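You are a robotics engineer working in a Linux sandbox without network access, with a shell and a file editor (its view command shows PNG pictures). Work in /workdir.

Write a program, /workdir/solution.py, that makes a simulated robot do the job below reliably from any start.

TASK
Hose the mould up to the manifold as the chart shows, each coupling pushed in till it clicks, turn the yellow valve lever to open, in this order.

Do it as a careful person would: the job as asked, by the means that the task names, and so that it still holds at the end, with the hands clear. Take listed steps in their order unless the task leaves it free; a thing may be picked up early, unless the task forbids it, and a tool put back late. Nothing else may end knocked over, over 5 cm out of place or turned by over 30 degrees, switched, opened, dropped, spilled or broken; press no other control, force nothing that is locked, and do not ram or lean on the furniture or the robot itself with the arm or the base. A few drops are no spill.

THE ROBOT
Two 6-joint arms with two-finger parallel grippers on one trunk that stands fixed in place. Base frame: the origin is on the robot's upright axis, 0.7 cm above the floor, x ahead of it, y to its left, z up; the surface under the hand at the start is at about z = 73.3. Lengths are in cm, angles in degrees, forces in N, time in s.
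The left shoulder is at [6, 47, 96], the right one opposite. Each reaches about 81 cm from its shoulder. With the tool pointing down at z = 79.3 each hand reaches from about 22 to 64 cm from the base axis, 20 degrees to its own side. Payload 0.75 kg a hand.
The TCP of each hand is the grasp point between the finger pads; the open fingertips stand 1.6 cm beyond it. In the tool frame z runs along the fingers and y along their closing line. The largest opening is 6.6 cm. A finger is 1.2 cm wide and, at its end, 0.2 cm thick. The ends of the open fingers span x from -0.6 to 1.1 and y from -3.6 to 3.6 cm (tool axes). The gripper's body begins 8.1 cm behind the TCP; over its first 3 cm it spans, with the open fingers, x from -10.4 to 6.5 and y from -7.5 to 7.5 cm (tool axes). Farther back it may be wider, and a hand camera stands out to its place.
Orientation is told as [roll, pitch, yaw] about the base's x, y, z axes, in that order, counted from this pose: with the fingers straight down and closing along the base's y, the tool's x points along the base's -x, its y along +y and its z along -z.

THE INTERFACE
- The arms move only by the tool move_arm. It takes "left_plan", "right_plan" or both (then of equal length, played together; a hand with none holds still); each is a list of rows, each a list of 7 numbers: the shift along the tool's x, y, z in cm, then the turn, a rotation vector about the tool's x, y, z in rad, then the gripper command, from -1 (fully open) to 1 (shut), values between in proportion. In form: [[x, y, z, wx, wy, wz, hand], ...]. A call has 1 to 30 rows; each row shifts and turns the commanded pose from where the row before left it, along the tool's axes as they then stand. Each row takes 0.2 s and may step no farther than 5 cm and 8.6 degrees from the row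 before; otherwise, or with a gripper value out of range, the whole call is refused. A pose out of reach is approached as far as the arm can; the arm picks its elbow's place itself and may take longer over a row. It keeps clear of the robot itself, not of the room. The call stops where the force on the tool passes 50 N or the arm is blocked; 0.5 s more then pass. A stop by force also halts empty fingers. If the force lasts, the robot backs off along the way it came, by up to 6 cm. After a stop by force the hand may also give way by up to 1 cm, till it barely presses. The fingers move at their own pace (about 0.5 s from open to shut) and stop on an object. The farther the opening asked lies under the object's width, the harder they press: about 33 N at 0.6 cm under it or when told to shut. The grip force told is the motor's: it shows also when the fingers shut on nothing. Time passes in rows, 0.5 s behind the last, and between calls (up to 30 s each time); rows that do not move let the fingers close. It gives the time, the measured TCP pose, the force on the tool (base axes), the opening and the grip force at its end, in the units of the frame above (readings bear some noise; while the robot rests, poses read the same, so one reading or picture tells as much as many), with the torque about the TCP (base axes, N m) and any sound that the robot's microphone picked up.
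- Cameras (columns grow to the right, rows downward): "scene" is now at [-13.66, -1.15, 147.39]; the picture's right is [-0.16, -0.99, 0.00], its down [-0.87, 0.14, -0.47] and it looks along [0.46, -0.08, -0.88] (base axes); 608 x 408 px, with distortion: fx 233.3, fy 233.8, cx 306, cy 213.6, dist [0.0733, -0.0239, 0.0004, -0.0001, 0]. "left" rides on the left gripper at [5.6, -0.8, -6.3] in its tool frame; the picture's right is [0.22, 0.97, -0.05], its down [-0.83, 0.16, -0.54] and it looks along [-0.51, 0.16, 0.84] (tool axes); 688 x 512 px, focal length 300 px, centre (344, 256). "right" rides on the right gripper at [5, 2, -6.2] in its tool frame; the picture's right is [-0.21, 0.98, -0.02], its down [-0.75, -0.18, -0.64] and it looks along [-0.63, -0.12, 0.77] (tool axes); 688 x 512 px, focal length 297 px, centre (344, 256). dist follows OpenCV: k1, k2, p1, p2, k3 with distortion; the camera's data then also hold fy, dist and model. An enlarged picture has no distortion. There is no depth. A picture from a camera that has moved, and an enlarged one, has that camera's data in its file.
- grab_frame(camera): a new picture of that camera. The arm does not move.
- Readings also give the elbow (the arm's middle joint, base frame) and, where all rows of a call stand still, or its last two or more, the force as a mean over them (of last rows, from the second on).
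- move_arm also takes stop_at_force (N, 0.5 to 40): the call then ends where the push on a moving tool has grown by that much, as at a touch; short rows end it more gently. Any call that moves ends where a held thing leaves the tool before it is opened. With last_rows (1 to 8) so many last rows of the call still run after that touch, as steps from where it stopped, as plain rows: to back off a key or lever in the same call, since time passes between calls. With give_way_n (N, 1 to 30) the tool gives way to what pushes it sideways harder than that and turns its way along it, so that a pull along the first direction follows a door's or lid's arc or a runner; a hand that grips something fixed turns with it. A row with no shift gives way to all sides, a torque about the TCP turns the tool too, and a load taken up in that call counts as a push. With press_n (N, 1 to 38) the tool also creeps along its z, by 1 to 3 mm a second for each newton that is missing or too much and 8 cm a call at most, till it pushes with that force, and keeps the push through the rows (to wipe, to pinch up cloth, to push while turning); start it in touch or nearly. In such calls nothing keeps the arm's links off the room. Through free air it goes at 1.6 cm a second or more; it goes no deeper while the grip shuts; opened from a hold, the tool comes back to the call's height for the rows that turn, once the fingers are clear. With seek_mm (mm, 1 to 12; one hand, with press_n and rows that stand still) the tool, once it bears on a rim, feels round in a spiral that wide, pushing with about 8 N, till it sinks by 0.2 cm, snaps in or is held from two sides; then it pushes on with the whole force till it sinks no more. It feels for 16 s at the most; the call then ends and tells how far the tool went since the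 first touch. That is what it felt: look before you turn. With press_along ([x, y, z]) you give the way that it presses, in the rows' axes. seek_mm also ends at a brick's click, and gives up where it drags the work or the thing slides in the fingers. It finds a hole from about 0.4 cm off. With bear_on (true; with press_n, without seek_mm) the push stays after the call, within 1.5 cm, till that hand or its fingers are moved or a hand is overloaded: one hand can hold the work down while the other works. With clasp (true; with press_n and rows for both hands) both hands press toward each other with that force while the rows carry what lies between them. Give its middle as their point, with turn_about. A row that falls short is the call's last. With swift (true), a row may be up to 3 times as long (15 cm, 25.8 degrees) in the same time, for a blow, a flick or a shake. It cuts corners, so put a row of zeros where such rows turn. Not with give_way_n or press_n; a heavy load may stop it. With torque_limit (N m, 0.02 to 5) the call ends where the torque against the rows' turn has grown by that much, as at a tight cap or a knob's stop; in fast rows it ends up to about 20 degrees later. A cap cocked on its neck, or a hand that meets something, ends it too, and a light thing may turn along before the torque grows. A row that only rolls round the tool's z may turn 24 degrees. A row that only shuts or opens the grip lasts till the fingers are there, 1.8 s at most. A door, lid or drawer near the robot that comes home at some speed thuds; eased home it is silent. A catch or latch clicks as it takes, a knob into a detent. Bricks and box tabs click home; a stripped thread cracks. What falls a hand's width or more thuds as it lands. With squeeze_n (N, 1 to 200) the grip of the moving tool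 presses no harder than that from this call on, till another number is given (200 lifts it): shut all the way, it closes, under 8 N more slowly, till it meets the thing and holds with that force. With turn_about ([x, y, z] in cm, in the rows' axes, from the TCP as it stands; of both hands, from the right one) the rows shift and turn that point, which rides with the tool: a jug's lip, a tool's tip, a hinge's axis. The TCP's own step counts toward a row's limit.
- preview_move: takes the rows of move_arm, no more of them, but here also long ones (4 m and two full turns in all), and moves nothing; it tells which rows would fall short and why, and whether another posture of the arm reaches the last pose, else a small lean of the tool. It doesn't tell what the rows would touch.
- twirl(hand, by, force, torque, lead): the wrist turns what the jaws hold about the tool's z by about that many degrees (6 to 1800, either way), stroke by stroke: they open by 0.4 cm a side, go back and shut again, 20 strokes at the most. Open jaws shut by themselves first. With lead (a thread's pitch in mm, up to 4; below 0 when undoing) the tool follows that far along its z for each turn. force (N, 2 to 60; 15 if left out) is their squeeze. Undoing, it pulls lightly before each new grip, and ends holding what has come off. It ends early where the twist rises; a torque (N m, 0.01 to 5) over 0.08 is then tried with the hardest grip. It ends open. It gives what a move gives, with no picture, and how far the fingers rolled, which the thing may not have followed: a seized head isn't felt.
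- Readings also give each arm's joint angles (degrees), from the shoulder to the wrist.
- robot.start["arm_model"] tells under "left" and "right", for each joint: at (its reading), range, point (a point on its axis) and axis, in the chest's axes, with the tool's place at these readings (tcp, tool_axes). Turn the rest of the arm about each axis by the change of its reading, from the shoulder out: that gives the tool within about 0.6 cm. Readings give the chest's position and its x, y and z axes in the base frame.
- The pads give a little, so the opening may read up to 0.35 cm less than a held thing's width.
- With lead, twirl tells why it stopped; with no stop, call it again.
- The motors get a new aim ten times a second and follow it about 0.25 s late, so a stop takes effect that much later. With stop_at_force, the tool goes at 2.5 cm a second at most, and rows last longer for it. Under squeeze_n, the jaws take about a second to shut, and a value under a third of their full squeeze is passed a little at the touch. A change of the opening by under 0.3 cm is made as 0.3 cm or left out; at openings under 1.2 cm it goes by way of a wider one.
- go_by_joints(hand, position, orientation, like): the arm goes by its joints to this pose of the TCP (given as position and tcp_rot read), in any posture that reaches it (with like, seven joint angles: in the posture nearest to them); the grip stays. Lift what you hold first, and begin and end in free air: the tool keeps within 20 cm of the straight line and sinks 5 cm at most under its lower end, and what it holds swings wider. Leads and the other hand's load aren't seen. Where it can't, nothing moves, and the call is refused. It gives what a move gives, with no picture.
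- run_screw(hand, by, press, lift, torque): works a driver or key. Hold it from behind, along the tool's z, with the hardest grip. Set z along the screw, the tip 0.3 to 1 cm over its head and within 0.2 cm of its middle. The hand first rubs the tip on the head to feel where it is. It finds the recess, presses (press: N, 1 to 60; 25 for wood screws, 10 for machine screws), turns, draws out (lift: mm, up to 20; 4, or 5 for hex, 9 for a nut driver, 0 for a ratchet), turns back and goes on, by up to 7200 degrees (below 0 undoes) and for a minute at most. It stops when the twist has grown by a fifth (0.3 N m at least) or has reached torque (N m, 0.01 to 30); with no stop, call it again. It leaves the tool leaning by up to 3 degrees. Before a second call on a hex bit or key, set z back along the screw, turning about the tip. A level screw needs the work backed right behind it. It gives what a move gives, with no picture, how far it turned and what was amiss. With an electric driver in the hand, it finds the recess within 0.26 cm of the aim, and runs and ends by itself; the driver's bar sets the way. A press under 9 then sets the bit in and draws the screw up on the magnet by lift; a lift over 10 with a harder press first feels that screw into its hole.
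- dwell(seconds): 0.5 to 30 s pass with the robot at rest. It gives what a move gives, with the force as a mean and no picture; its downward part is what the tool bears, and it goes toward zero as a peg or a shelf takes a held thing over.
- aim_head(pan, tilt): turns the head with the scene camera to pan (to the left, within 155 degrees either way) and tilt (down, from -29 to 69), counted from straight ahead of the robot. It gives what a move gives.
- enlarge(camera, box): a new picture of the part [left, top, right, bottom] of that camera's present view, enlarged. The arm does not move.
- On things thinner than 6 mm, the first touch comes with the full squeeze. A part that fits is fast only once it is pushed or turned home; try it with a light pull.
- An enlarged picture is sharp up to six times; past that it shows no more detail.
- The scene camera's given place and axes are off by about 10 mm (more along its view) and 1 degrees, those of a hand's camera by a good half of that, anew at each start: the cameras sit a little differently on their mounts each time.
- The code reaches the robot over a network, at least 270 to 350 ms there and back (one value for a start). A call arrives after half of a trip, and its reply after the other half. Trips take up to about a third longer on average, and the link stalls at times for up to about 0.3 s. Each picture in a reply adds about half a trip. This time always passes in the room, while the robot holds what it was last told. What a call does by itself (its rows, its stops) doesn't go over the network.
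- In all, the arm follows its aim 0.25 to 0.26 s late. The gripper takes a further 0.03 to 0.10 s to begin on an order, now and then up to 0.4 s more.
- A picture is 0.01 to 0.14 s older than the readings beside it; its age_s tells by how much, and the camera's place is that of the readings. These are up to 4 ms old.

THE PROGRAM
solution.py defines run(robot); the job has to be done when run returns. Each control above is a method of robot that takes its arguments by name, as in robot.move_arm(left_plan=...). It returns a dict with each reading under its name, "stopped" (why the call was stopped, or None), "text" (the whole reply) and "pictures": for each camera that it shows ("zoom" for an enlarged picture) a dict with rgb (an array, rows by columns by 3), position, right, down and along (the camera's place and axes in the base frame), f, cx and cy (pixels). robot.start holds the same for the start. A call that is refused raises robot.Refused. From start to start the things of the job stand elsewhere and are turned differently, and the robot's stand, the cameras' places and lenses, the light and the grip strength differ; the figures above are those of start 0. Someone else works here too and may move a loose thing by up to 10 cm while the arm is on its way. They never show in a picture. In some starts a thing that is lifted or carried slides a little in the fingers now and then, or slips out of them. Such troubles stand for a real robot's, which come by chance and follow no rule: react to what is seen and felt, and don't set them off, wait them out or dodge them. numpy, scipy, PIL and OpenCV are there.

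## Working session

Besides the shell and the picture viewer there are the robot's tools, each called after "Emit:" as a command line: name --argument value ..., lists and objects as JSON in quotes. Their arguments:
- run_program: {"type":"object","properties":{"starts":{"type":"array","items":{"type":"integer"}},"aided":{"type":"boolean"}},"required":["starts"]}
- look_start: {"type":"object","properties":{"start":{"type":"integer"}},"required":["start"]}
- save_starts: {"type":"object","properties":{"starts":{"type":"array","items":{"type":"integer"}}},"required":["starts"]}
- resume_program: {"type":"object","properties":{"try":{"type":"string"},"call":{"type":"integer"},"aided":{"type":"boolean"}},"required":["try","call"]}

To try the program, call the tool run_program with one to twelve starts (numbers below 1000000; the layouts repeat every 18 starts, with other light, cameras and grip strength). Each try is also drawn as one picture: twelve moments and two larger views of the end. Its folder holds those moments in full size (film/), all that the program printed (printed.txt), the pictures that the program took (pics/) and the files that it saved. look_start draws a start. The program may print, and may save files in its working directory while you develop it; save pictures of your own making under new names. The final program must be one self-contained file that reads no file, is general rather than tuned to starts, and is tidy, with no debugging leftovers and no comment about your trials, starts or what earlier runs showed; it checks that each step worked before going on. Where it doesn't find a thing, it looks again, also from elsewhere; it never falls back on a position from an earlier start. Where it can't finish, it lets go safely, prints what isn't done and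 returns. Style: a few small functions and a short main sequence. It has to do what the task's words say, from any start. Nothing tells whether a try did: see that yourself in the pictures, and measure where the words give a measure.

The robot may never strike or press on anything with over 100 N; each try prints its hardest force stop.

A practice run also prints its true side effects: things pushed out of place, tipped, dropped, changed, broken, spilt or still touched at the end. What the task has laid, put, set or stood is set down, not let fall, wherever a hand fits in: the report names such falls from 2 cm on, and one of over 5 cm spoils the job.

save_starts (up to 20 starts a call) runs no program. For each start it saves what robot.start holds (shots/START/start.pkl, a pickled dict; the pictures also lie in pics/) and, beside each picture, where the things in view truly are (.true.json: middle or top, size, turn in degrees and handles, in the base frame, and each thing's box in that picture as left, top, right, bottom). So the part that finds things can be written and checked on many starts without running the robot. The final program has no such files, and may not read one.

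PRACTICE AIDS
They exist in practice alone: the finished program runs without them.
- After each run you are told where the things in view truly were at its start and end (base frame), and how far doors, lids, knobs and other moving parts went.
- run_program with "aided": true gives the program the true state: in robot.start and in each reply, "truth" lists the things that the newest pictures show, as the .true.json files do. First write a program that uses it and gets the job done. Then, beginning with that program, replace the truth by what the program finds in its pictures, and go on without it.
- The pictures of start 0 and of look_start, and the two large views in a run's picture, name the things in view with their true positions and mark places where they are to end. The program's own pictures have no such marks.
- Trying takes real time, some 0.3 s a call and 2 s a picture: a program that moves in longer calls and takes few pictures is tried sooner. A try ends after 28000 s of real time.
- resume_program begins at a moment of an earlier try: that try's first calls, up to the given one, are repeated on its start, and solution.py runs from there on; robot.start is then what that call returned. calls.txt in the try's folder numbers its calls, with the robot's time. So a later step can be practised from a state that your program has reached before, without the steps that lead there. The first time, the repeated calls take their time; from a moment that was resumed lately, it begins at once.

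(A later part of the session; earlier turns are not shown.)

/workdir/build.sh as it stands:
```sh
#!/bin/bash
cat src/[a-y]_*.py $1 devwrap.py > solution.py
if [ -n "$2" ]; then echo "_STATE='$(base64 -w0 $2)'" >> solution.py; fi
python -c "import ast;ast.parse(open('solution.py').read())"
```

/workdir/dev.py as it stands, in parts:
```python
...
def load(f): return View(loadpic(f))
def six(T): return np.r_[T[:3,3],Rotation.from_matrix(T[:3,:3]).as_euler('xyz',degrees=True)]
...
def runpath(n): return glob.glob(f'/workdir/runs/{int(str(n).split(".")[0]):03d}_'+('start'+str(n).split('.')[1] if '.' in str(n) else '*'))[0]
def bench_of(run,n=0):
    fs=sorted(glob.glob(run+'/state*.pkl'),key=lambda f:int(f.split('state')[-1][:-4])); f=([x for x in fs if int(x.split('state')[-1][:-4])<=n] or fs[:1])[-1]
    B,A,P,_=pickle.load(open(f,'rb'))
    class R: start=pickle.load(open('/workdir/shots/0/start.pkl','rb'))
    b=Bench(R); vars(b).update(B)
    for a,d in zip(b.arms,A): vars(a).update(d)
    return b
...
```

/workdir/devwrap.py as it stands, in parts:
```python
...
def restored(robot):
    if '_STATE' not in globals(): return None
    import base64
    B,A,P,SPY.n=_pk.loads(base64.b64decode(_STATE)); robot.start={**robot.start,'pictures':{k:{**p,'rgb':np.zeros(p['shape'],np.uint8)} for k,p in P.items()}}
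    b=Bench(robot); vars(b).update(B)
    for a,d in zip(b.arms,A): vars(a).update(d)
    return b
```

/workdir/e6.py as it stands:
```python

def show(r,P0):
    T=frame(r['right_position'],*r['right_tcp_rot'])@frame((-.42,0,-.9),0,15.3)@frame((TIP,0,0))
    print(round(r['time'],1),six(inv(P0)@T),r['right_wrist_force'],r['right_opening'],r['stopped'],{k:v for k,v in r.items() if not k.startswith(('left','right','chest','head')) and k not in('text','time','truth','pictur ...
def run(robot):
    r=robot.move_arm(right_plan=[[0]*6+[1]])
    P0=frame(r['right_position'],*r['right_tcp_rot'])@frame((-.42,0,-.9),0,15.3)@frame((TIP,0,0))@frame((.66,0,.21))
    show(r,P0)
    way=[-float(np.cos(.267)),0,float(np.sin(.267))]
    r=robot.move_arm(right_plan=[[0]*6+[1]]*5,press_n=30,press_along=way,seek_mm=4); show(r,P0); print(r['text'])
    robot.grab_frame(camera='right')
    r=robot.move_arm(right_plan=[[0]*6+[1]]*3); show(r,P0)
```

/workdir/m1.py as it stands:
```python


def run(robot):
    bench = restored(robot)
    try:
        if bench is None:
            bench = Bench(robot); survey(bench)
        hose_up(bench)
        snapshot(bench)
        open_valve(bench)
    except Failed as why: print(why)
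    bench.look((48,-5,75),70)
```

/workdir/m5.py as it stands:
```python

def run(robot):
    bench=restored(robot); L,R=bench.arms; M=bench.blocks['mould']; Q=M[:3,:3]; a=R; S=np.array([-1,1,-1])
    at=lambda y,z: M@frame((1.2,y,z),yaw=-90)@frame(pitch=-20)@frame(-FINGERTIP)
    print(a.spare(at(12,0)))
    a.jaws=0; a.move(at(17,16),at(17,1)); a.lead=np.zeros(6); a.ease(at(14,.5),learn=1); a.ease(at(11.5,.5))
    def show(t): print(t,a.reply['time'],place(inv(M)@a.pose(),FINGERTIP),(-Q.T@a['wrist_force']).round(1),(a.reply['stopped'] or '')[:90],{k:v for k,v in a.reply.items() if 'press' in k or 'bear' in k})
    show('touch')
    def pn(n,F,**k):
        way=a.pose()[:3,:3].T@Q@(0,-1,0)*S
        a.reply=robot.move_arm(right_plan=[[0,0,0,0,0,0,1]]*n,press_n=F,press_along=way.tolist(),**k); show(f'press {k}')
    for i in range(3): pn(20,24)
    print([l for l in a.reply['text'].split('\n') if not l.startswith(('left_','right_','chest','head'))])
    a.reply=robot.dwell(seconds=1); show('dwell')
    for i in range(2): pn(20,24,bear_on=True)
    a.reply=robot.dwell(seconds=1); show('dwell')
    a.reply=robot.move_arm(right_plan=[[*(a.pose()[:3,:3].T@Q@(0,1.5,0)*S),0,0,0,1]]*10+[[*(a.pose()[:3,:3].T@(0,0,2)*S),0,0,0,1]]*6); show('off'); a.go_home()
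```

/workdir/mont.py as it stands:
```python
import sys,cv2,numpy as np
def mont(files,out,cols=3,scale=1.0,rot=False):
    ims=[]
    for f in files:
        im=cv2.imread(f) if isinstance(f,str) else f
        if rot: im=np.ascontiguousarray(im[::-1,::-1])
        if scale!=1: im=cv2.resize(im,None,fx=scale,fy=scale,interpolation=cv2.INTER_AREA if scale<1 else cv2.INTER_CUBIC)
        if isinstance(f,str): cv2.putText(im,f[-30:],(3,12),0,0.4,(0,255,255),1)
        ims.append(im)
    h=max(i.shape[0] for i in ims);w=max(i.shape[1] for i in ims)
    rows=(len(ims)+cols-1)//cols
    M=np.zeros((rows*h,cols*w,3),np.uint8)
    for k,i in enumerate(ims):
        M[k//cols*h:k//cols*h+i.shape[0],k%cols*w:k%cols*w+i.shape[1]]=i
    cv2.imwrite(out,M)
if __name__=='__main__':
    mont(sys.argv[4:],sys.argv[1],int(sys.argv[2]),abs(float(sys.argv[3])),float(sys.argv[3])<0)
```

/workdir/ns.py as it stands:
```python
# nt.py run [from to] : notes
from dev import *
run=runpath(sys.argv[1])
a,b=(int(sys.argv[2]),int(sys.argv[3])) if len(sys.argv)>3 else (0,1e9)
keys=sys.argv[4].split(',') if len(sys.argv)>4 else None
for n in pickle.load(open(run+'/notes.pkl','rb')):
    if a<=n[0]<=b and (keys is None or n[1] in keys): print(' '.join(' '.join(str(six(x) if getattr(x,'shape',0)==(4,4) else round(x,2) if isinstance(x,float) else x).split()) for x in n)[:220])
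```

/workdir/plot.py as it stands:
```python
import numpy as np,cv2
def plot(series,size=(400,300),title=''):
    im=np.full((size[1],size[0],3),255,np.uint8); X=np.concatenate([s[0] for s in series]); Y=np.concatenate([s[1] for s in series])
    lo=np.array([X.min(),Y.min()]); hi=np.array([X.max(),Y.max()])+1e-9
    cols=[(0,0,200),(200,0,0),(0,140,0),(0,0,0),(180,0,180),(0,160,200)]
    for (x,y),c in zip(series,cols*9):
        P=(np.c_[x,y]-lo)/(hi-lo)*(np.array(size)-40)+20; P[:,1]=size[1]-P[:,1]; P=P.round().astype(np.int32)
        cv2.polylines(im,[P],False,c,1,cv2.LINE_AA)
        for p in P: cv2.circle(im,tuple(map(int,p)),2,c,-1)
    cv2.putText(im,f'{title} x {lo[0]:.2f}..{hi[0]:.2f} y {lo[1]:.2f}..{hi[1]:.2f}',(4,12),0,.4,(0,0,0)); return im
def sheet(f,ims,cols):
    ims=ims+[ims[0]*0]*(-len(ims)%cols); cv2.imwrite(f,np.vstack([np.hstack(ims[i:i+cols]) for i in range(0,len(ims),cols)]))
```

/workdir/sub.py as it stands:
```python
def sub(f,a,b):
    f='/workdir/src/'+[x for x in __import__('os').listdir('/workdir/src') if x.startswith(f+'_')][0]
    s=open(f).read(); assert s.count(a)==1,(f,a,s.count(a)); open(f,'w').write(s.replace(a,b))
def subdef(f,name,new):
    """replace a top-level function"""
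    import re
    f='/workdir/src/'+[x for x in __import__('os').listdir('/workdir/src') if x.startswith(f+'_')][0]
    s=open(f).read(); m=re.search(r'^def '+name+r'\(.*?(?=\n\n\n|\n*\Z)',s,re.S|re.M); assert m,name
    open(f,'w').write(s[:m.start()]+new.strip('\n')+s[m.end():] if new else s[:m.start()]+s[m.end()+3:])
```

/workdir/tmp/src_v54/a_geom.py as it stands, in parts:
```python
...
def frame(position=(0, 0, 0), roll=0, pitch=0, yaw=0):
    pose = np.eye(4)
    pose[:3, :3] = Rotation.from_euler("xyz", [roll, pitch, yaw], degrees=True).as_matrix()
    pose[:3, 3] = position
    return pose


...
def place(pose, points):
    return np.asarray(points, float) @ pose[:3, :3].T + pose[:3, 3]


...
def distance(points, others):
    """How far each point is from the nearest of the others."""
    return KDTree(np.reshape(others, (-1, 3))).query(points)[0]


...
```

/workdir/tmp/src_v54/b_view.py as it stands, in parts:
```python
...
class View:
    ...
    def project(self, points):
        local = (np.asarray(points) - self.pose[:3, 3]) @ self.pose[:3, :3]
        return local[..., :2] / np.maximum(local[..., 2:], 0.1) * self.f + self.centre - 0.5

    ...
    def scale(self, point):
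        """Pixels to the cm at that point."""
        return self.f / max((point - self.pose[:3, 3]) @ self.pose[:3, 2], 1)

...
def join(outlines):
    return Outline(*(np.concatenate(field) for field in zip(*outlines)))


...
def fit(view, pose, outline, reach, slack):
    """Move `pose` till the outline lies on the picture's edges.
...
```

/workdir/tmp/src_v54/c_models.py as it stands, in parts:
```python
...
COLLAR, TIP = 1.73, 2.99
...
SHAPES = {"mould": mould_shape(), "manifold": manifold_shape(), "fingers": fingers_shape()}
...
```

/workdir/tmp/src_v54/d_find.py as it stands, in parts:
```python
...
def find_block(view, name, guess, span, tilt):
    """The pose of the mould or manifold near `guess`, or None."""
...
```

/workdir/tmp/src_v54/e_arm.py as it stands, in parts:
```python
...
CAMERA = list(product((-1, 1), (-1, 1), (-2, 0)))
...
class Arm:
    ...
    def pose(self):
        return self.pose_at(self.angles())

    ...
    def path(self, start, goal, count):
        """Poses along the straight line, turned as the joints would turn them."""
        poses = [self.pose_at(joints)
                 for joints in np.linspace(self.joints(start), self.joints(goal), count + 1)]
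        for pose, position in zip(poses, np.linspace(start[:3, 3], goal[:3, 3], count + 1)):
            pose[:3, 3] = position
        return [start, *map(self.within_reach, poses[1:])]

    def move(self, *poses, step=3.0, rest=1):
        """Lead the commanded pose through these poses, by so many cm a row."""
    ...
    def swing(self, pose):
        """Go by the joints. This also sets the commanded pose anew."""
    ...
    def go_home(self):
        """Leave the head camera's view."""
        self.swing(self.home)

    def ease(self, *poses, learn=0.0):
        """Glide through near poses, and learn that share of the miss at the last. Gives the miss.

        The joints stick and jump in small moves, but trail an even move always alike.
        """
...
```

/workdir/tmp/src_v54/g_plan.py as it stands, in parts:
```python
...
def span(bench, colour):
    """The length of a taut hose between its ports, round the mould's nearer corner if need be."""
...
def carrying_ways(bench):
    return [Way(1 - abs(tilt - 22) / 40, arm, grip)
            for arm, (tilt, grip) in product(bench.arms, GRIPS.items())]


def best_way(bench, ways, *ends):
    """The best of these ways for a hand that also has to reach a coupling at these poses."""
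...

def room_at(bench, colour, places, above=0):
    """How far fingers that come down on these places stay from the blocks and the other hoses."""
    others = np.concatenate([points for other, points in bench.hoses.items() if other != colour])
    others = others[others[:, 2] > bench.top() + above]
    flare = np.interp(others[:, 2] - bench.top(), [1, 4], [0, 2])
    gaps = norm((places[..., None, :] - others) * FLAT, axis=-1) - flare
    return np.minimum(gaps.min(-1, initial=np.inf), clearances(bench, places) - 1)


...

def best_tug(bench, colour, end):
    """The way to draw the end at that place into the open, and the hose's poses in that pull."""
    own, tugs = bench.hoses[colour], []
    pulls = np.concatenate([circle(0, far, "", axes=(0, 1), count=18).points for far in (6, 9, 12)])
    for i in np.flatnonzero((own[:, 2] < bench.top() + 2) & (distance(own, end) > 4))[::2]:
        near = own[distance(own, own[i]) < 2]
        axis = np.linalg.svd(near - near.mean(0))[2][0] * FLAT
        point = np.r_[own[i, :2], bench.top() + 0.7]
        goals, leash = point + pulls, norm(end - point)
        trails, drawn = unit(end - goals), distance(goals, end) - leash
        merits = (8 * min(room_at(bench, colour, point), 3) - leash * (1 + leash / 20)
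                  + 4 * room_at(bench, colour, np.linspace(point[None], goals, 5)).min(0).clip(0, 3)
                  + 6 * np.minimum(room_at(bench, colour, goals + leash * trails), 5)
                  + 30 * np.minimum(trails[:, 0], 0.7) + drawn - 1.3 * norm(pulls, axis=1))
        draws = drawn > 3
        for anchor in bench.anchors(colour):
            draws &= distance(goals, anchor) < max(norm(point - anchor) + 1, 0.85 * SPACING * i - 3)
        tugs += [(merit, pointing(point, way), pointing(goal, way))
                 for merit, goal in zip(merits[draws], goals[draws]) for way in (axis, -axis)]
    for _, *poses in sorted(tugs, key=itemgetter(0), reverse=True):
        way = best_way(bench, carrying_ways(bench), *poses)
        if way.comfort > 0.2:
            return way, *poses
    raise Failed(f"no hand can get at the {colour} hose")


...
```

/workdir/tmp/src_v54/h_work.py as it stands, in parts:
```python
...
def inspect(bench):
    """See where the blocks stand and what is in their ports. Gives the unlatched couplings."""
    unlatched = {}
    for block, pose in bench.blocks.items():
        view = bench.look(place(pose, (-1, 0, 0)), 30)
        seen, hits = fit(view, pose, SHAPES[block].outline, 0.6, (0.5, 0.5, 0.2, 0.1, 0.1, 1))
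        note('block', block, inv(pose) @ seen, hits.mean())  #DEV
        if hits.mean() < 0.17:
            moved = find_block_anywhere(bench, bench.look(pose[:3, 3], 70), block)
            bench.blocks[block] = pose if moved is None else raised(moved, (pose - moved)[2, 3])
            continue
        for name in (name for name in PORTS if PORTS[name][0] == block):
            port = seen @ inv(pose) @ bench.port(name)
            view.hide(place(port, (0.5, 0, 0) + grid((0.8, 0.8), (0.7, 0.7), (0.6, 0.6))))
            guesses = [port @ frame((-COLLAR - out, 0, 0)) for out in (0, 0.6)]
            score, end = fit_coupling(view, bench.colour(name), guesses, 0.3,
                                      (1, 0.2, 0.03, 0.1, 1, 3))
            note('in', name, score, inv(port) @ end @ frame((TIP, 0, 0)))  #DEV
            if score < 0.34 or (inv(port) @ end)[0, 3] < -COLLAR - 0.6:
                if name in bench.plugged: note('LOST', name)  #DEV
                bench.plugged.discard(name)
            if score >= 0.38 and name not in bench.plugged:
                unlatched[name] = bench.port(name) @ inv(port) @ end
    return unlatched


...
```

```bash
cd /workdir && grep -n press_n e6.py m4.py m5.py | cut -c1-220; sed -n 95,103p runs/051_start44/calls.txt | cut -c1-150; cat > m9.py <<'EOF'


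def run(robot):
    bench = restored(robot)
    arm = bench.arms[1]; arm.reply = robot.start
    port = bench.port('3'); p0 = arm.pose()
    def show(tag):
        print(tag, arm.reply['time'], (arm.pose()-p0)[:3,3]@port[:3,:3], np.array(arm['wrist_force'])@port[:3,:3], arm.reply.get('heard'), arm.reply['stopped'], {k:v for k,v in arm.reply.items() if not k.startswith(('left','right','chest','head','truth','text','pictures','time','stopped'))})
    show('start')
    for f in (10, 15, 20, 25, 30):
        along = (port[:3,0] @ arm.pose()[:3,:3]) * [-1,1,-1]
        arm.reply = robot.move_arm(right_plan=[[0,0,0,0,0,0,1]]*10, press_n=f, press_along=along.tolist())
        show(f)
        if arm.reply.get('heard'): break
EOF
./build.sh m9.py runs/051_start44/state72.pkl
```

```text
e6.py:10:    r=robot.move_arm(right_plan=[[0]*6+[1]]*5,press_n=30,press_along=way,seek_mm=4); show(r,P0); print(r['text'])
m4.py:14:        a.reply=robot.move_arm(right_plan=rows,press_n=36,press_along=way.tolist(),turn_about=(NAIL*S).tolist())
m5.py:11:        a.reply=robot.move_arm(right_plan=[[0,0,0,0,0,0,1]]*n,press_n=F,press_along=way.tolist(),**k); show(f'press {k}')
95 171.2 s move_arm
96 173.2 s move_arm
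97 175.0 s move_arm
98 177.0 s move_arm
99 178.4 s move_arm
100 179.6 s move_arm
101 180.8 s move_arm
102 182.0 s move_arm
103 183.1 s move_arm
```

Emit:
resume_program --try "051_start44" --call 98 --aided true

```text
start 44: the program ran to its end; ended at 190 s after 5 calls; force stops 0; side effects: wt black hose b is still touched; picture: runs/055_start44/film.png
truly, at the start (base frame, cm): black hose middle [31.4, 29.0, 73.9]; black coupling middle [41.8, 36.4, 74.2], turned -74.0 degrees; black coupling middle [41.4, 22.6, 74.2], turned -96.0 degrees; red hose middle [28.5, -4.4, 73.8]; red coupling middle [35.8, 9.4, 74.2], turned -74.0 degrees; red coupling middle [42.0, -9.1, 74.2], turned -55.0 degrees; blue hose middle [36.2, -35.0, 73.8]; blue coupling middle [42.6, -24.7, 74.2], turned -74.0 degrees; blue coupling middle [50.1, -39.3, 74.2], turned -82.0 degrees; yellow valve lever middle [52.5, 13.2, 83.3], turned to 0.0 degrees (shut 0.0, open 90.0)
truly, at the end (base frame, cm): black hose middle [40.7, 6.5, 76.2]; black coupling middle [38.9, 24.0, 74.3], turned -6.0 degrees; black coupling middle [52.0, -7.1, 78.9], turned -140.0 degrees; red hose middle [28.5, -4.5, 73.8]; red coupling middle [36.0, 9.3, 74.2], turned -72.0 degrees; red coupling middle [42.0, -9.1, 74.2], turned -55.0 degrees; blue hose middle [36.2, -35.0, 73.8]; blue coupling middle [42.6, -24.7, 74.2], turned -74.0 degrees; blue coupling middle [50.1, -39.3, 74.2], turned -82.0 degrees; yellow valve lever middle [52.5, 13.2, 83.3], turned to 0.0 degrees (shut 0.0, open 90.0); steel mould middle [59.8, -13.0, 78.6], turned -145.0 degrees
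truly, parts that move: yellow valve lever turns from 0 (shut) to 90 (open) degrees: 0 at the start, 0 to 0 on the way, 0 at the end
start 177.0 [0. 0. 0.] [-17.1   15.12  -8.6 ] None None {'arm_model': {'left': {'at': [60.26, 13.5, 0.0, 72.78, -0.03, 94.64, 60.03], 'range': [[-175.0, 175.0], [-104.0, 70.0], [0.0, 0.0], [2.0, 178.0], [-175.0, 175.0], [-105.0, 126.0], [-175.0, 175.0]], 'point': [[6.0, 47.0, -4.81], [6.0, 47.0, 0.0], [6.0, 47.0, 0.0], [12.35, 35.89, 27.78], [22.25, 18.56, 29.08], [27.2, 9.9, 29.73], [27.12, 10.05, 19.25]], 'axis': [[0.0, 0.0, -1.0], [0.8683, 0.4961, 0.0], [0.0, 0.0, 0.0], [0.8683, 0.4961, 0.0], [-0.495, 0.8665, -0.0648], [0.8683, 0.4961, 0.0005], [0.0076, -0.0143, 0.9999]], 'slides': [False, False, False, False, False, False, False], 'tcp': [27.05, 10.18, 9.75], 'tool_axes': [[-1.0, 0.0031, 0.0069], [0.0032, 0.9999, 0.0143], [-0.0068, 0.0143, -0.9999]]}, 'right': {'at': [59.89, 8.68, 0.0, 73.26, -0.03, 98.9, 59.59], 'range': [[-175.0, 175.0], [-104.0, 70.0], [0.0, 0.0], [2.0, 178.0], [-175.0, 175.0], [-105.0, 126.0], [-175.0, 175.0]], 'point': [[6.0, -47.0, -4.8], [6.0, -47.0, 0.0], [6.0, -47.0, 0.0], [11.22, -37.99, 28.76], [21.16, -20.86, 31.56], [26.13, -12.3, 32.96], [26.05, -12.43, 22.49]], 'axis': [[0.0, 0.0, 1.0], [-0.865, 0.5017, 0.0], [0.0, 0.0, 0.0], [-0.865, 0.5017, 0.0], [0.4967, 0.8565, 0.1402], [-0.865, 0.5017, -0.0005], [-0.0069, -0.0129, -0.9999]], 'slides': [False, False, False, False, False, False, False], 'tcp': [26.0, -12.55, 12.99], 'tool_axes': [[-1.0, -0.0043, 0.0061], [-0.0044, 0.9999, -0.0128], [-0.0061, -0.0129, -0.9999]]}}}
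10 179.8 [ 0.02 -0.02  0.01] [-18.67  18.94 -11.  ] None None {}
15 182.3 [ 0.01 -0.06 -0.01] [ 0.29  2.13 -1.7 ] None stopped in row 9 (right hand): the arm was blocked; the commanded pose is now the measured one {'stops so far': 1}
20 185.1 [ 0.12 -0.06 -0.04] [-15.05  12.31   2.2 ] None None {'stops so far': 1}
25 187.3 [ 0.13 -0.07 -0.08] [ 0.9  -0.64 -1.4 ] None stopped in row 8 (right hand): the arm was blocked; the commanded pose is now the measured one {'stops so far': 2}
30 190.1 [ 0.24 -0.08 -0.06] [-13.83  11.44  -0.1 ] None None {'stops so far': 2}
```

```bash
cd /workdir && cat > t44.py <<'EOF'
from dev import *
run=runpath('054.116')
F=sorted(glob.glob(run+'/pics/*zoom.png'),key=lambda f:int(os.path.basename(f).split('_')[0]))
g=frame((55.7,-6.7,79),yaw=-54.5); last=None
for f in F:
    d=json.load(open(f[:-4]+'.json'))
    if d['position'][2]<140: continue
    v=load(f); p=v.project(g[:3,3])
    if abs(p-v.size/2).max()>60 or v.scale(g[:3,3])<12: continue
    if last is None: last=find_block(v,'mould',g,2,1); first=last
    pose,h=fit(v,last,SHAPES['mould'].outline,0.6,(1,1,0.01,0.01,0.01,3)); last=pose
    print(os.path.basename(f)[:4],six(inv(first)@pose)[[0,1,5]],round(h.mean(),2),end=' | ')
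EOF
python t44.py; grep -h -o '"name": "steel mould"[^}]*' shots/8/pics/*.true.json shots/0/pics/*.true.json shots/18/pics/*.true.json | cut -c1-200
```

```text
013_ [ 0.  0. -0.] 1.0 | 061_ [ 0. -0. -0.] 1.0 | 088_ [ 0. -0. -0.] 1.0 | 164_ [ 0. -0.  0.] 0.91 | 201_ [ 0. -0.  0.] 0.92 | 237_ [ 0. -0.  0.] 0.9 | 262_ [ 0.   -0.01  0.  ] 0.9 | 288_ [ 0. -0.  0.] 0.9 | 323_ [ 0.   -0.    0.01] 0.9 | 348_ [ 0.01 -0.    0.  ] 0.89 | 370_ [ 0. -0.  0.] 0.9 | 429_ [ 0.01 -0.01  0.  ] 0.82 | 463_ [ 0.01 -0.01  0.01] 0.82 | 498_ [ 0.01 -0.01  0.01] 0.82 | 532_ [ 0.01 -0.01  0.  ] 0.82 | 566_ [ 0.01 -0.01  0.01] 0.82 | 590_ [ 0.01 -0.01  0.01] 0.84 | 609_ [ 0.01 -0.01  0.01] 0.83 | 645_ [ 0.01 -0.01  0.01] 0.84 | 667_ [ 0.01 -0.01  0.01] 0.83 | 704_ [ 0.01 -0.01  0.01] 0.84 | 758_ [ 0.01 -0.01  0.02] 0.75 | 792_ [ 0.01 -0.01  0.04] 0.73 | 809_ [ 0.01 -0.01  0.04] 0.74 | 831_ [ 0.01 -0.01  0.01] 0.72 | 865_ [ 0.01 -0.01  0.02] 0.71 | 899_ [ 0.01 -0.01  0.03] 0.71 | 934_ [ 0.01 -0.01  0.02] 0.71 | 968_ [ 0.01 -0.01  0.03] 0.7 | 1002 [ 0.01 -0.01  0.03] 0.7 | 1035 [ 0.01 -0.01  0.03] 0.69 | 1059 [ 0.01 -0.01  0.04] 0.69 | 1092 [ 0.01 -0.01  0.04] 0.68 | 1116 [ 0.01 -0.01  0.04] 0.69 | 1149 [ 0.01 -0.01  0.03] 0.68 | 1173 [ 0.01 -0.01  0.04] 0.69 | "name": "steel mould", "centre": [59.8, -13.0, 78.6], "size": [26.0, 15.0, 10.6], "yaw": -145.0, "tilt": 0, "foot_top_z": [73.3, 83.9], "box": [0, 104, 176, 324]
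"name": "steel mould", "centre": [59.8, -13.0, 78.6], "size": [26.0, 15.0, 10.6], "yaw": -145.0, "tilt": 0, "foot_top_z": [73.3, 83.9], "box": [295, 230, 492, 409]
"name": "steel mould", "centre": [59.8, -13.0, 78.6], "size": [26.0, 15.0, 10.6], "yaw": -145.0, "tilt": 0, "foot_top_z": [73.3, 83.9], "box": [252, 83, 344, 167]
"name": "steel mould", "centre": [63.0, -14.8, 78.6], "size": [26.0, 15.0, 10.6], "yaw": -66.0, "tilt": 0, "foot_top_z": [73.3, 83.9], "box": [0, 271, 215, 395]
"name": "steel mould", "centre": [63.0, -14.8, 78.6], "size": [26.0, 15.0, 10.6], "yaw": -66.0, "tilt": 0, "foot_top_z": [73.3, 83.9], "box": [272, 209, 463, 368]
"name": "steel mould", "centre": [63.0, -14.8, 78.6], "size": [26.0, 15.0, 10.6], "yaw": -66.0, "tilt": 0, "foot_top_z": [73.3, 83.9], "box": [273, 95, 345, 155]
```

```bash
cd /workdir && cat > t45.py <<'EOF'
from dev import *
out={}
for run in sorted(glob.glob('runs/0[45][0-9]_*')):
    if int(run[5:8])<46 or not os.path.exists(run+'/notes.pkl'): continue
    N=pickle.load(open(run+'/notes.pkl','rb')); S=[i for i,n in enumerate(N) if n[1]=='SNAP']; s=int(run.split('start')[1]); L=[]
    if s%18==8: continue
    for a,b in zip(S,S[1:]+[len(N)]):
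        G={}
        for n in N[a:b]: G.setdefault(n[1],[]).append(n[2:])
        if 'push' in G:
            x=G.get('PLAN',[('','?','?')])[0]
            L.append(f"{x[1][0]}{x[2][0]}{G['push'][-1][0]}"+('!' if 'FAILED' in G else ''))
    out.setdefault(s%18,[]).append(f'{run[5:8]}.{s}: '+' '.join(L))
for l in sorted(out): print('L',l,' | '.join(out[l]))
EOF
python t45.py
```

```text
L 0 050.36: 3r24 2r28 Rl20 Fl24 1r20 4r28 | 051.54: 3r24 2r36 Rl24 Fl24 1r20 4r24 | 052.72: 3r28 2r20 Rl24 Fl20 1r24 4r20 | 053.90: 3r28 2r20 Rl24 Fl20 1r24 4r24
L 1 050.37: 3r20 2r20 Rl20 Fl12 1r16 4r24 | 051.55: 3r24 2r24 Rl24 Fl44! Fl20 1r24 4r24 | 052.73: 3r16 2r20 Rl20 Fl16 1r20 4r20
L 2 050.38: 3r24 2r24 Rl24 Fr28 1r20 4r28 | 051.56: 3r24 2r20 Rl24 Fr24 1r20 4r24 | 053.74: 3r20 2r16 Rl16 Fr16 1r16 4r20
L 3 050.39:  | 051.39: 3r24 2r24 Rl24 Fl24 1r24 4r24 | 052.57: 3r32 2r24 Rl20 Fl24 1r16 4r24 | 053.75: 3r24 2r20 Rl20 Fl20 1l16 4r20
L 4 050.40: 3r32 2r32 Rr28 Fr24 1r24 4r28 | 052.58: 3r28 2r28 Rr24 Fr24 1r24 4r28 | 053.76: 3r24 2r24 Rr24 Fr24 1r24 4r28
L 5 050.41: 3r20 2r32 Rl12 Fr20 1r20 4r20 | 052.59: 3r28 2r24 Rl24 Fr28 1r24 4r32 | 053.77: 3r24 2r28 Rl24 Fr24 1r24 4r24
L 6 051.42: 3r24 2r20 Rl24 Fr20 1r24
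L 7 050.43: 3r28 2r20 Rr20 Fr20 1r24 4r28 | 052.61: 3r24 2r24 Rr20 Fr24 1r24 4r20 | 053.79: 3r20 2r28 Rr20 Fr28 1r28 4r24
L 9 050.45:  | 051.45: 3r28 2r24 Rl20 Fr24 1r24 4r28 | 052.63: 3r24 2r24 Rl24 Fr24 1r24 4r28
L 10 051.46: 
L 11 051.47: 3r20 2r24 Rl20 Fl20 1r16
L 12 050.48: 3r20 2r24 Rl24 Fr28 4r20 | 051.48: 3r20 2r20 Rl24 Fr28 4r20 1r24 | 052.66: 3r20 2r20 Rl28 Fr32 1r24 4r24 | 053.84: 3r20 2r24 Rl20 Fr16 1r20 4r24
L 13 050.49: 3r24 2r20 Rr16 Fr16 1r20 4r24 | 052.67: 3r20 2r24 Rr24 Fr24 1r28 4r24 | 053.85: 3r24 2r32 Rr16 Fr16 1r24 4r24
L 14 050.50: 3r20 2r20 Rl24 Fr20 1r24 4r20 | 052.68: 3r24 2r24 Rl24 Fr28 1r24 4r24 | 053.104: 3r24 2r20 Rl24 Fr20 1r24 3r24 4r24 | 053.86: 3r20 2r16 Rl20 Fr20 1r16 4r20
L 15 051.51: 3r20 2r24 Rl28 Fl24 1r28
L 16 050.52: 3r32 2r24 Rl20 Fr20 1r24 4r24 | 052.70: 3r24 2r20 Rr24 Fr20 1r24 4r24 | 053.88: 3r24 2r24 Rl20 Fr20 1r24 4r24
L 17 046.35: 2r32 | 047.35: 2r40 | 048.35: 2r20 | 049.35: 2r48 | 051.53: 3r28 2r36 Rl20 Fr24 1r72! ??72! ??32! ??20 4r24 | 052.71: 3r28 2r40 Rl24 Fr28 1r28 4r28 | 053.89: 3r20 2r32 Rl20 Fr36 1r60 4r20
```

```bash
cd /workdir && tail -8 runs/054_start116/calls.txt; cat > tmp/ed.py <<'EOF'
from sub import *
sub('e','''        """Leave the head camera's view."""
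        self.swing(self.home)
''','''        """Leave the head camera's view."""
        try:
            self.swing(self.home)
        except self.robot.Refused:
            self.move(self.home)
            self.swing(self.home)
''')
EOF
PYTHONPATH=. python tmp/ed.py && grep -n "swing(" src/*.py; cat > t46.py <<'EOF'
from dev import *
out={}
for run in sorted(glob.glob('runs/05[0-3]_*')):
    if not glob.glob(run+'/state*.pkl'): continue
    b=bench_of(run,0); out.setdefault(int(run.split('start')[1])%18,[]).append(round(float(span(b,'red')),1))
print(sorted(out.items()))
EOF
python t46.py; python su.py 053.104 053.75 053.85 053.88; ./build.sh m1.py
```

```text
1132 2083.0 s move_arm
1133 2085.9 s move_arm
1134 2087.2 s move_arm
1135 2089.7 s move_arm
1136 2091.7 s move_arm
1137 2094.1 s move_arm
1138 2095.2 s move_arm
1139 2098.1 s go_by_joints
src/e_arm.py:121:    def swing(self, pose):
src/e_arm.py:133:            self.swing(self.home)
src/e_arm.py:136:            self.swing(self.home)
[(0, [39.6, 39.6, 39.6, 39.6]), (1, [35.3, 35.3, 35.3]), (2, [34.9, 35.0, 35.1]), (3, [38.0, 38.0, 38.0]), (4, [37.5, 37.5, 37.5]), (5, [38.2, 38.2, 38.2]), (6, [48.4]), (7, [39.8, 39.8, 39.9]), (8, [22.7]), (9, [37.5, 37.5]), (11, [44.9]), (12, [32.6, 32.6, 32.6, 32.6]), (13, [39.8, 39.8, 39.8]), (14, [32.8, 32.9, 32.8, 32.8]), (15, [47.9]), (16, [31.2, 31.2, 31.2]), (17, [26.9, 26.9, 26.9])]
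053_start104 @47 shift black l t10 | @67 3 r1.0 t16 F24 | @101 shift black l t22 | @122 2 r1.0 t16 F20 | @155 RET l1.0 t16 F24 | @189 shift red r t22 | @209 FLO r0.7 t16 F20 | @244 1 r1.0 t16 dn5 [-0.3 -0.6 -0.1] F24 | @286 TUG red r t28 op0.7 | @300 shift red r t22 dn3 [-0. 0. 0.4] op2.05 LOST3 FAIL coupling was not gripped | @321 3 r1.0 t16 F24 | @355 TUG red r t28 op0.64 | @369 4 r1.0 t16 F24 | @405 lever [88, 0]
053_start75 @47 shift black l t4 | @67 3 r1.0 t16 F24 | @101 shift black l t22 | @121 2 r1.0 t16 F20 | @154 RET l1.0 t16 F20 | @187 shift red r t4 | @207 shift blue r t28 | @227 FLO l1.0 t16 F20 | @260 shift red r t4 | @282 TUG blue l t28 op0.68 | @296 shift red r t16 | @316 TUG blue l t28 op0.62 | @330 TUG blue l t28 op0.62 | @344 1 l0.4 t10 F16 | @376 TUG red r t28 op0.62 | @390 TUG red r t28 op0.62 | @404 4 r0.9 t10 F20 | @439 lever [89, -1]
053_start85 @43 shift black l t28 | @65 3 r1.0 t16 F24 | @102 2 r1.0 t16 F32 | @138 RET r0.8 t16 runs9/4 F16 | @185 FLO r0.4 t4 F16 | @221 TUG blue r t10 op0.42 | @235 TUG blue l t28 op0.0 | @249 TUG blue l t28 op0.61 | @263 TUG blue l t22 op1.24 | @277 shift blue l t22 op2.19 FAIL coupling was not gripped | @294 shift blue l t22 dn3 [-0.1 -0. 0.5] | @319 1 r0.7 t4 F24 | @356 TUG red r t28 op0.0 | @370 TUG red l t28 op0.63 | @384 TUG red r t28 op0.65 | @398 4 r1.0 t16 F24 | @434 lever [90, -1]
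053_start88 @47 3 r0.3 t22 F24 | @86 2 r0.7 t22 F24 | @120 TUG red r t28 op0.65 | @134 RET l0.9 t16 F20 | @167 FLO r0.8 t10 F20 | @200 1 r1.0 t16 F24 | @234 TUG red r t22 op0.61 | @248 TUG red r t22 op0.68 | @265 TUG red r t-2 op0.65 | @297 TUG red r t28 op0.65 | @311 4 r1.0 t16 F24 | @347 lever [89, -1]
```

```bash
cd /workdir && rm -f tmp/m.png; cat pv.py | head -20; python pv.py 053.104 3 0.8 248 290 304 325 359 373; python ns.py 053.104 286 322 in,SHIFT,LOST,heard,opening | cut -c1-200
```

```text
# pv.py run cols scale n n n ... : pictures by call number (hand views turned upright)
from dev import *
from plot import sheet
run=runpath(sys.argv[1]); V=views(run); s=float(sys.argv[3]); ims=[]
for n in map(int,sys.argv[4:]):
    n=max(k for k in V if k<=n); im=cv2.imread(V[n][1])
    if V[n][0]!='scene': im=im[::-1,::-1]
    im=cv2.resize((255*(im/255)**.8).astype(np.uint8),(int(688*s),int(688*s*im.shape[0]/im.shape[1])),interpolation=cv2.INTER_AREA if s<1 else cv2.INTER_CUBIC)
    cv2.putText(im,f'{n} {V[n][0]}',(3,14),0,.5,(0,255,255),1); ims.append(im)
h=max(i.shape[0] for i in ims); sheet('tmp/m.png',[np.pad(i,((0,h-i.shape[0]),(0,0),(0,0))) for i in ims],int(sys.argv[2]))
287 in RETURN 0.51 [ 1.33 -0.02 -0. -0. 0.07 -0.21]
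287 in FLOW 0.56 [ 1.28 -0. -0.01 0. 0.1 0.23]
288 in 1 0.62 [ 1.18 -0. -0.01 0. 0.08 0.9 ]
288 in 2 0.65 [ 1.26 0.01 -0.01 -0. 0.1 -0.46]
288 in 3 0.64 [ 1.35 -0.01 -0.01 0. 0.12 0.25]
288 in 4 0.0 [ 1.43 -0.25 0. 0. -0.03 -1.43]
290 SHIFT red TUG right [-0.4 0. -0.85 0. 28. 0. ] [ 34.23 -19.55 74.55 0.11 2.92 -43.88] [ 31.45 -16.59 74.98 0. 0. 138.15] [ 24.56 -10.8 74.98 0. 0. 138.15]
294 opening 0.7
296 heard pop
301 in RETURN 0.49 [ 1.32 -0.02 -0. -0. 0.07 -0.22]
301 in FLOW 0.53 [ 1.28 -0. -0.01 0. 0.1 0.24]
302 in 1 0.62 [ 1.2 -0. -0.01 0. 0.08 0.88]
302 in 2 0.64 [ 1.24 0.01 -0.01 0. 0.09 0.77]
302 in 3 0.05 [ 2.02 -0.06 0. 0. 0. 0.06]
302 LOST 3
302 in 4 0.0 [ 1.43 -0.25 0. 0. -0.03 -1.43]
304 SHIFT red 4 right [-0.4 0. -0.85 0. 22. 0. ] [ 29.46 -14.55 74.57 0.09 2.88 -44.38] [ 39. -22.5 75.18 0. 0. -20. ]
317 opening 2.05
322 in RETURN 0.49 [ 1.31 -0.02 -0. -0. 0.07 -0.2 ]
322 in FLOW 0.56 [ 1.28 -0. -0.01 0. 0.1 0.25]
```

View /workdir/tmp/m.png

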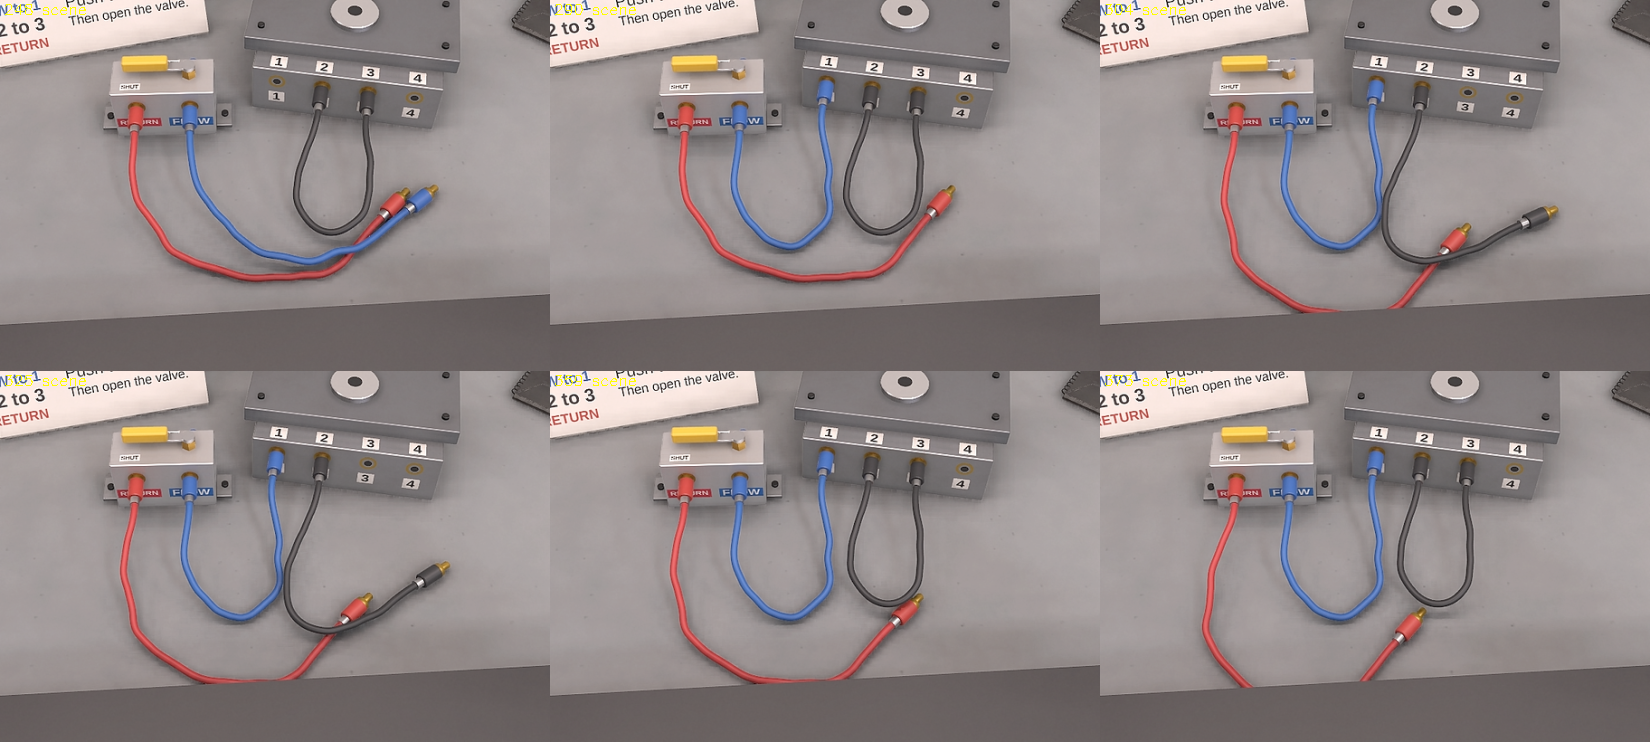

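```bash
cd /workdir && cat > t47.py <<'EOF'
from dev import *
from collections import Counter
C=Counter(); D=[]; U=[]; J=[]
for run in sorted(glob.glob('runs/0[3-9][0-9]_*')):
    if int(run[5:8])<40 or not os.path.exists(run+'/notes.pkl'): continue
    N=pickle.load(open(run+'/notes.pkl','rb')); P=set(); last={}
    for i,n in enumerate(N):
        if n[1]=='SNAP':
            try: P=pickle.load(open(run+f'/state{n[0]}.pkl','rb'))[0]['plugged']
            except Exception: P=set()
        if n[1]=='heard':
            C[n[2]]+=1
            if n[2]!='snap':
                prev=[m for m in N[:i] if m[1] in('SHIFT','PLAN','lever','push','run','route')][-1]
                print(run[5:],n[0],n[2],prev[1],prev[3] if prev[1]=='SHIFT' else '',[(m[2],round(m[3],2),round(m[4][0,3],2)) for m in N[i:] if m[1]=='in' and m[2] in P][:len(P)])
        if n[1]=='in' and n[3]>=0.34:
            (D if n[2] in P else U).append((round(float(n[4][0,3]),2),round(float(n[3]),2),run[5:],n[0],n[2]))
print(C); d=np.array([x[0] for x in D]); print(len(d),np.percentile(d,[0,.5,1,5,50,95,100])); print(sorted(D)[:14]); print(len(U),sorted(set(x[0] for x in U)))
EOF
python t47.py | sed 's/np.float64//g' | cut -c1-900
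```

```text
051_start44 959 pop SHIFT TUG [('RETURN', (0.6), (1.3)), ('FLOW', (0.55), (1.16)), ('3', (0.04), (1.16)), ('4', (0.58), (1.26))]
053_start104 296 pop SHIFT TUG [('RETURN', (0.49), (1.32)), ('FLOW', (0.53), (1.28)), ('1', (0.62), (1.2)), ('2', (0.64), (1.24)), ('3', (0.05), (2.02))]
Counter({'snap': 277, 'pop': 2})
1842 [1.07 1.12 1.14 1.18 1.3  1.4  1.48]
[(1.07, 0.6, '051_start42', 223, 'FLOW'), (1.09, 0.55, '051_start51', 236, 'RETURN'), (1.1, 0.53, '051_start51', 216, 'RETURN'), (1.1, 0.53, '051_start51', 311, 'RETURN'), (1.1, 0.58, '051_start42', 258, 'FLOW'), (1.11, 0.55, '052_start63', 174, 'RETURN'), (1.11, 0.56, '051_start51', 275, 'RETURN'), (1.11, 0.58, '051_start53', 393, '1'), (1.12, 0.51, '050_start36', 364, '1'), (1.12, 0.51, '053_start79', 321, '3'), (1.12, 0.6, '052_start71', 303, '1'), (1.12, 0.6, '052_start72', 363, 'FLOW'), (1.12, 0.6, '053_start89', 332, '1'), (1.12, 0.62, '052_start61', 207, 'RETURN')]
89 [0.44, 0.56, 0.57, 0.58, 0.61, 0.66, 0.67, 0.69, 0.7, 0.71, 0.72, 0.73, 0.74, 0.76, 0.79, 0.8, 0.81, 0.82, 0.87, 0.88, 1.01, 1.05, 1.06, 1.07, 1.08, 1.09, 1.1, 1.11, 1.12, 1.13, 1.14, 1.17, 1.2, 1.37, 1.47, 1.49]
```

```bash
cd /workdir && cat t37.py && cat > tmp/ed.py <<'EOF'
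from sub import *
sub('h','''< -COLLAR - 0.6:''','''< -COLLAR - 0.35:''')
sub('g','''def best_tug(bench, colour, end):''','''def snags(bench, colour, way, poses):
    """Whether the hand's camera would sweep through another hose between these poses."""
    ends = [place(pose @ inv(way.grip) @ way.arm.mount, CAMERA) for pose in poses]
    return distance(np.linspace(*ends, 6), other_hoses(bench, colour)).min() < 1.5


def best_tug(bench, colour, end):''')
sub('g','''        way = best_way(bench, carrying_ways(bench), *poses)
        if way.comfort > 0.2:''','''        ways = [way for way in carrying_ways(bench) if not snags(bench, colour, way, poses)]
        way = best_way(bench, ways, *poses)
        if way.comfort > 0.2:''')
sub('g','''def room_at(bench, colour, places, above=0):''','''def other_hoses(bench, colour):
    return np.concatenate([points for other, points in bench.hoses.items() if other != colour])


def room_at(bench, colour, places, above=0):''')
sub('g','''    others = np.concatenate([points for other, points in bench.hoses.items() if other != colour])
''','''    others = other_hoses(bench, colour)
''')
EOF
PYTHONPATH=. python tmp/ed.py
```

```text
# replay tugs: t37.py run:n ...
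from dev import *
from plot import sheet
import time
ims=[]
for a in sys.argv[1:]:
    k,n=a.split(':'); run=runpath(k); N=pickle.load(open(run+'/notes.pkl','rb'))
    s=[x for x in N if x[1]=='SHIFT' and x[0]>=int(n)][0]; n=max(x[0] for x in N if x[1]=='SNAP' and x[0]<=s[0])+3
    v,b,_,r=view_at(run,n); b.look=lambda *a:v; trace_hoses(b); c,end=s[2],s[6]
    t=time.time(); w,h,g=best_tug(b,c,end[:3,3]); t=time.time()-t
    im=np.clip(v.rgb[...,::-1],0,255).astype(np.uint8).copy(); P=lambda T:tuple(int(x) for x in v.project(T[:3,3]))
    for p in v.project(b.hoses[c])[::2]: cv2.circle(im,tuple(int(x) for x in p),1,(255,255,255),-1)
    cv2.arrowedLine(im,P(s[7]),P(s[8]),(255,0,255),1); cv2.arrowedLine(im,P(h),P(g),(0,255,0),2); cv2.circle(im,P(end),6,(0,255,255),1)
    im=cv2.getRectSubPix(im,(300,230),tuple(map(float,v.project((b.hoses[c].mean(0)+end[:3,3])/2))))
    cv2.putText(im,f'{a} {w.arm.side[0]} {t:.1f}s',(3,14),0,.5,(0,255,255),1); ims.append(im)
sheet('tmp/m.png',ims,5)
```

```bash
cd /workdir && rm -f tmp/m.png; python - <<'EOF' > tmp/tugs.txt
import glob,pickle
for run in sorted(glob.glob('runs/05[23]_*')):
    for n in pickle.load(open(run+'/notes.pkl','rb')):
        if n[1]=='SHIFT' and n[3]=='TUG': print(f"{run[5:8]}.{run.split('start')[1]}:{n[0]}")
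EOF
wc -l tmp/tugs.txt; sed -i "s/{w.arm.side\[0\]} {t:.1f}s/{w.arm.side[0]} t{six(s[5])[4]:.0f}>{six(w.grip)[4]:.0f} {t:.1f}s/" t37.py; python t37.py $(tail -25 tmp/tugs.txt)
```

```text
58 tmp/tugs.txt
```

View /workdir/tmp/m.png

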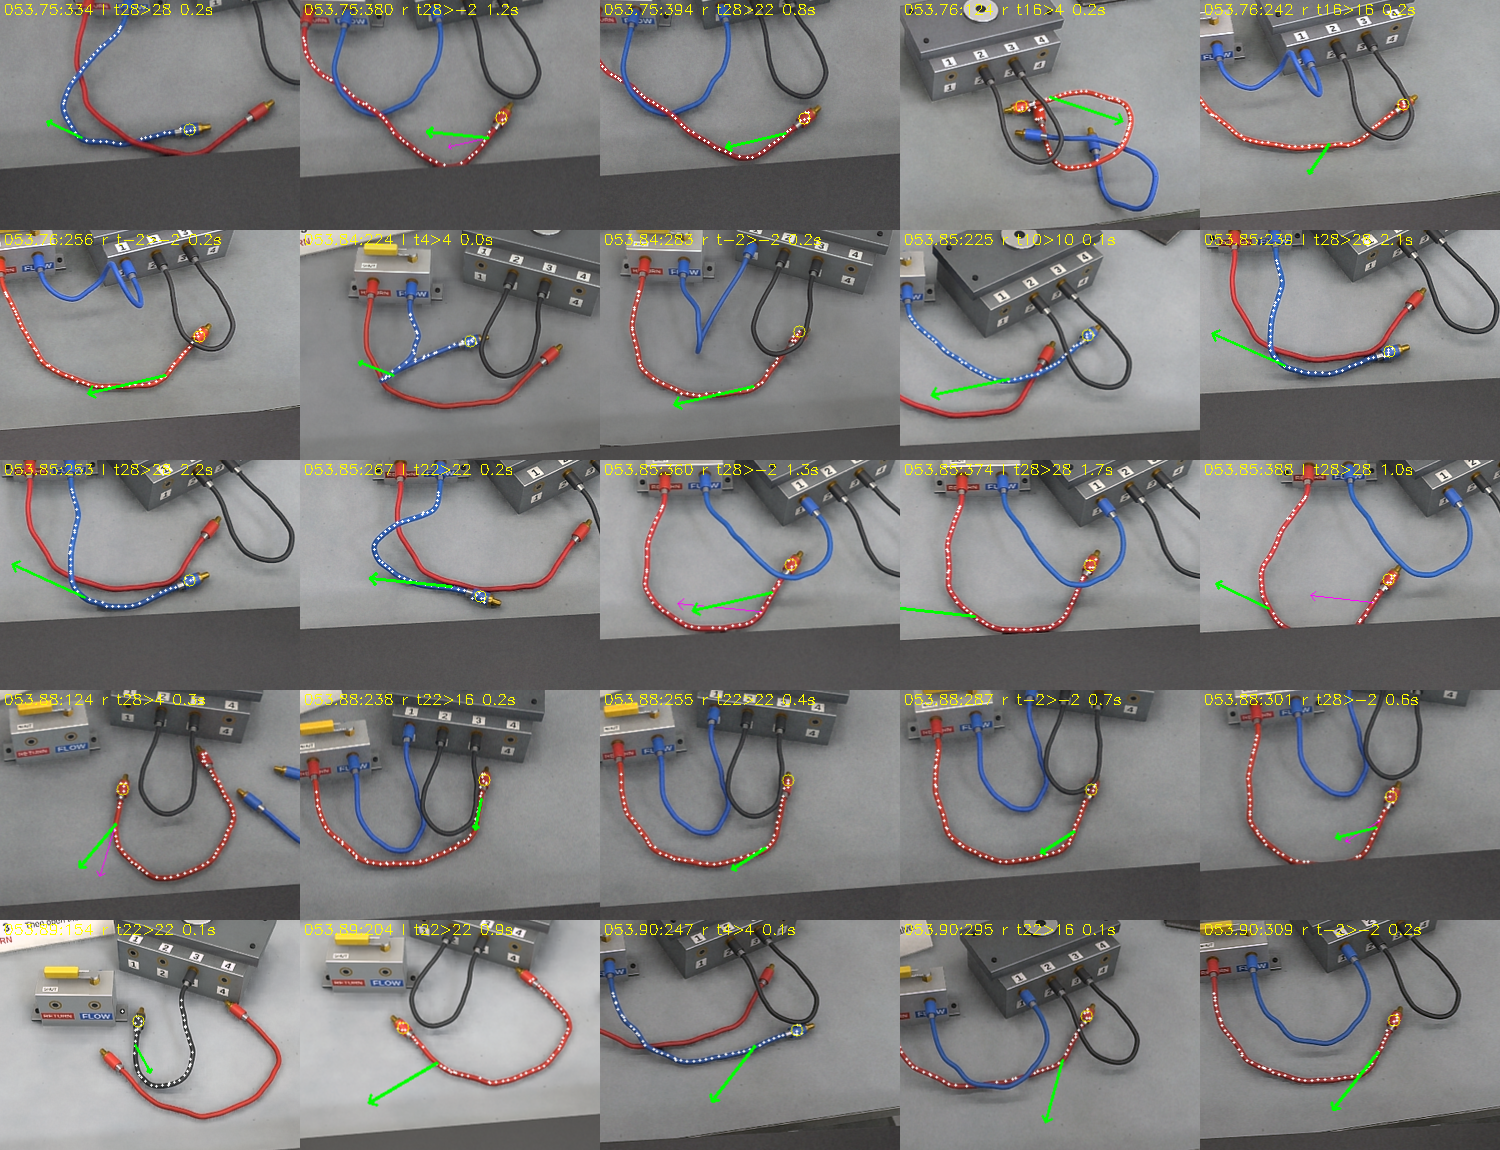

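```bash
cd /workdir && ./build.sh m1.py
```

```text
(no output)
```

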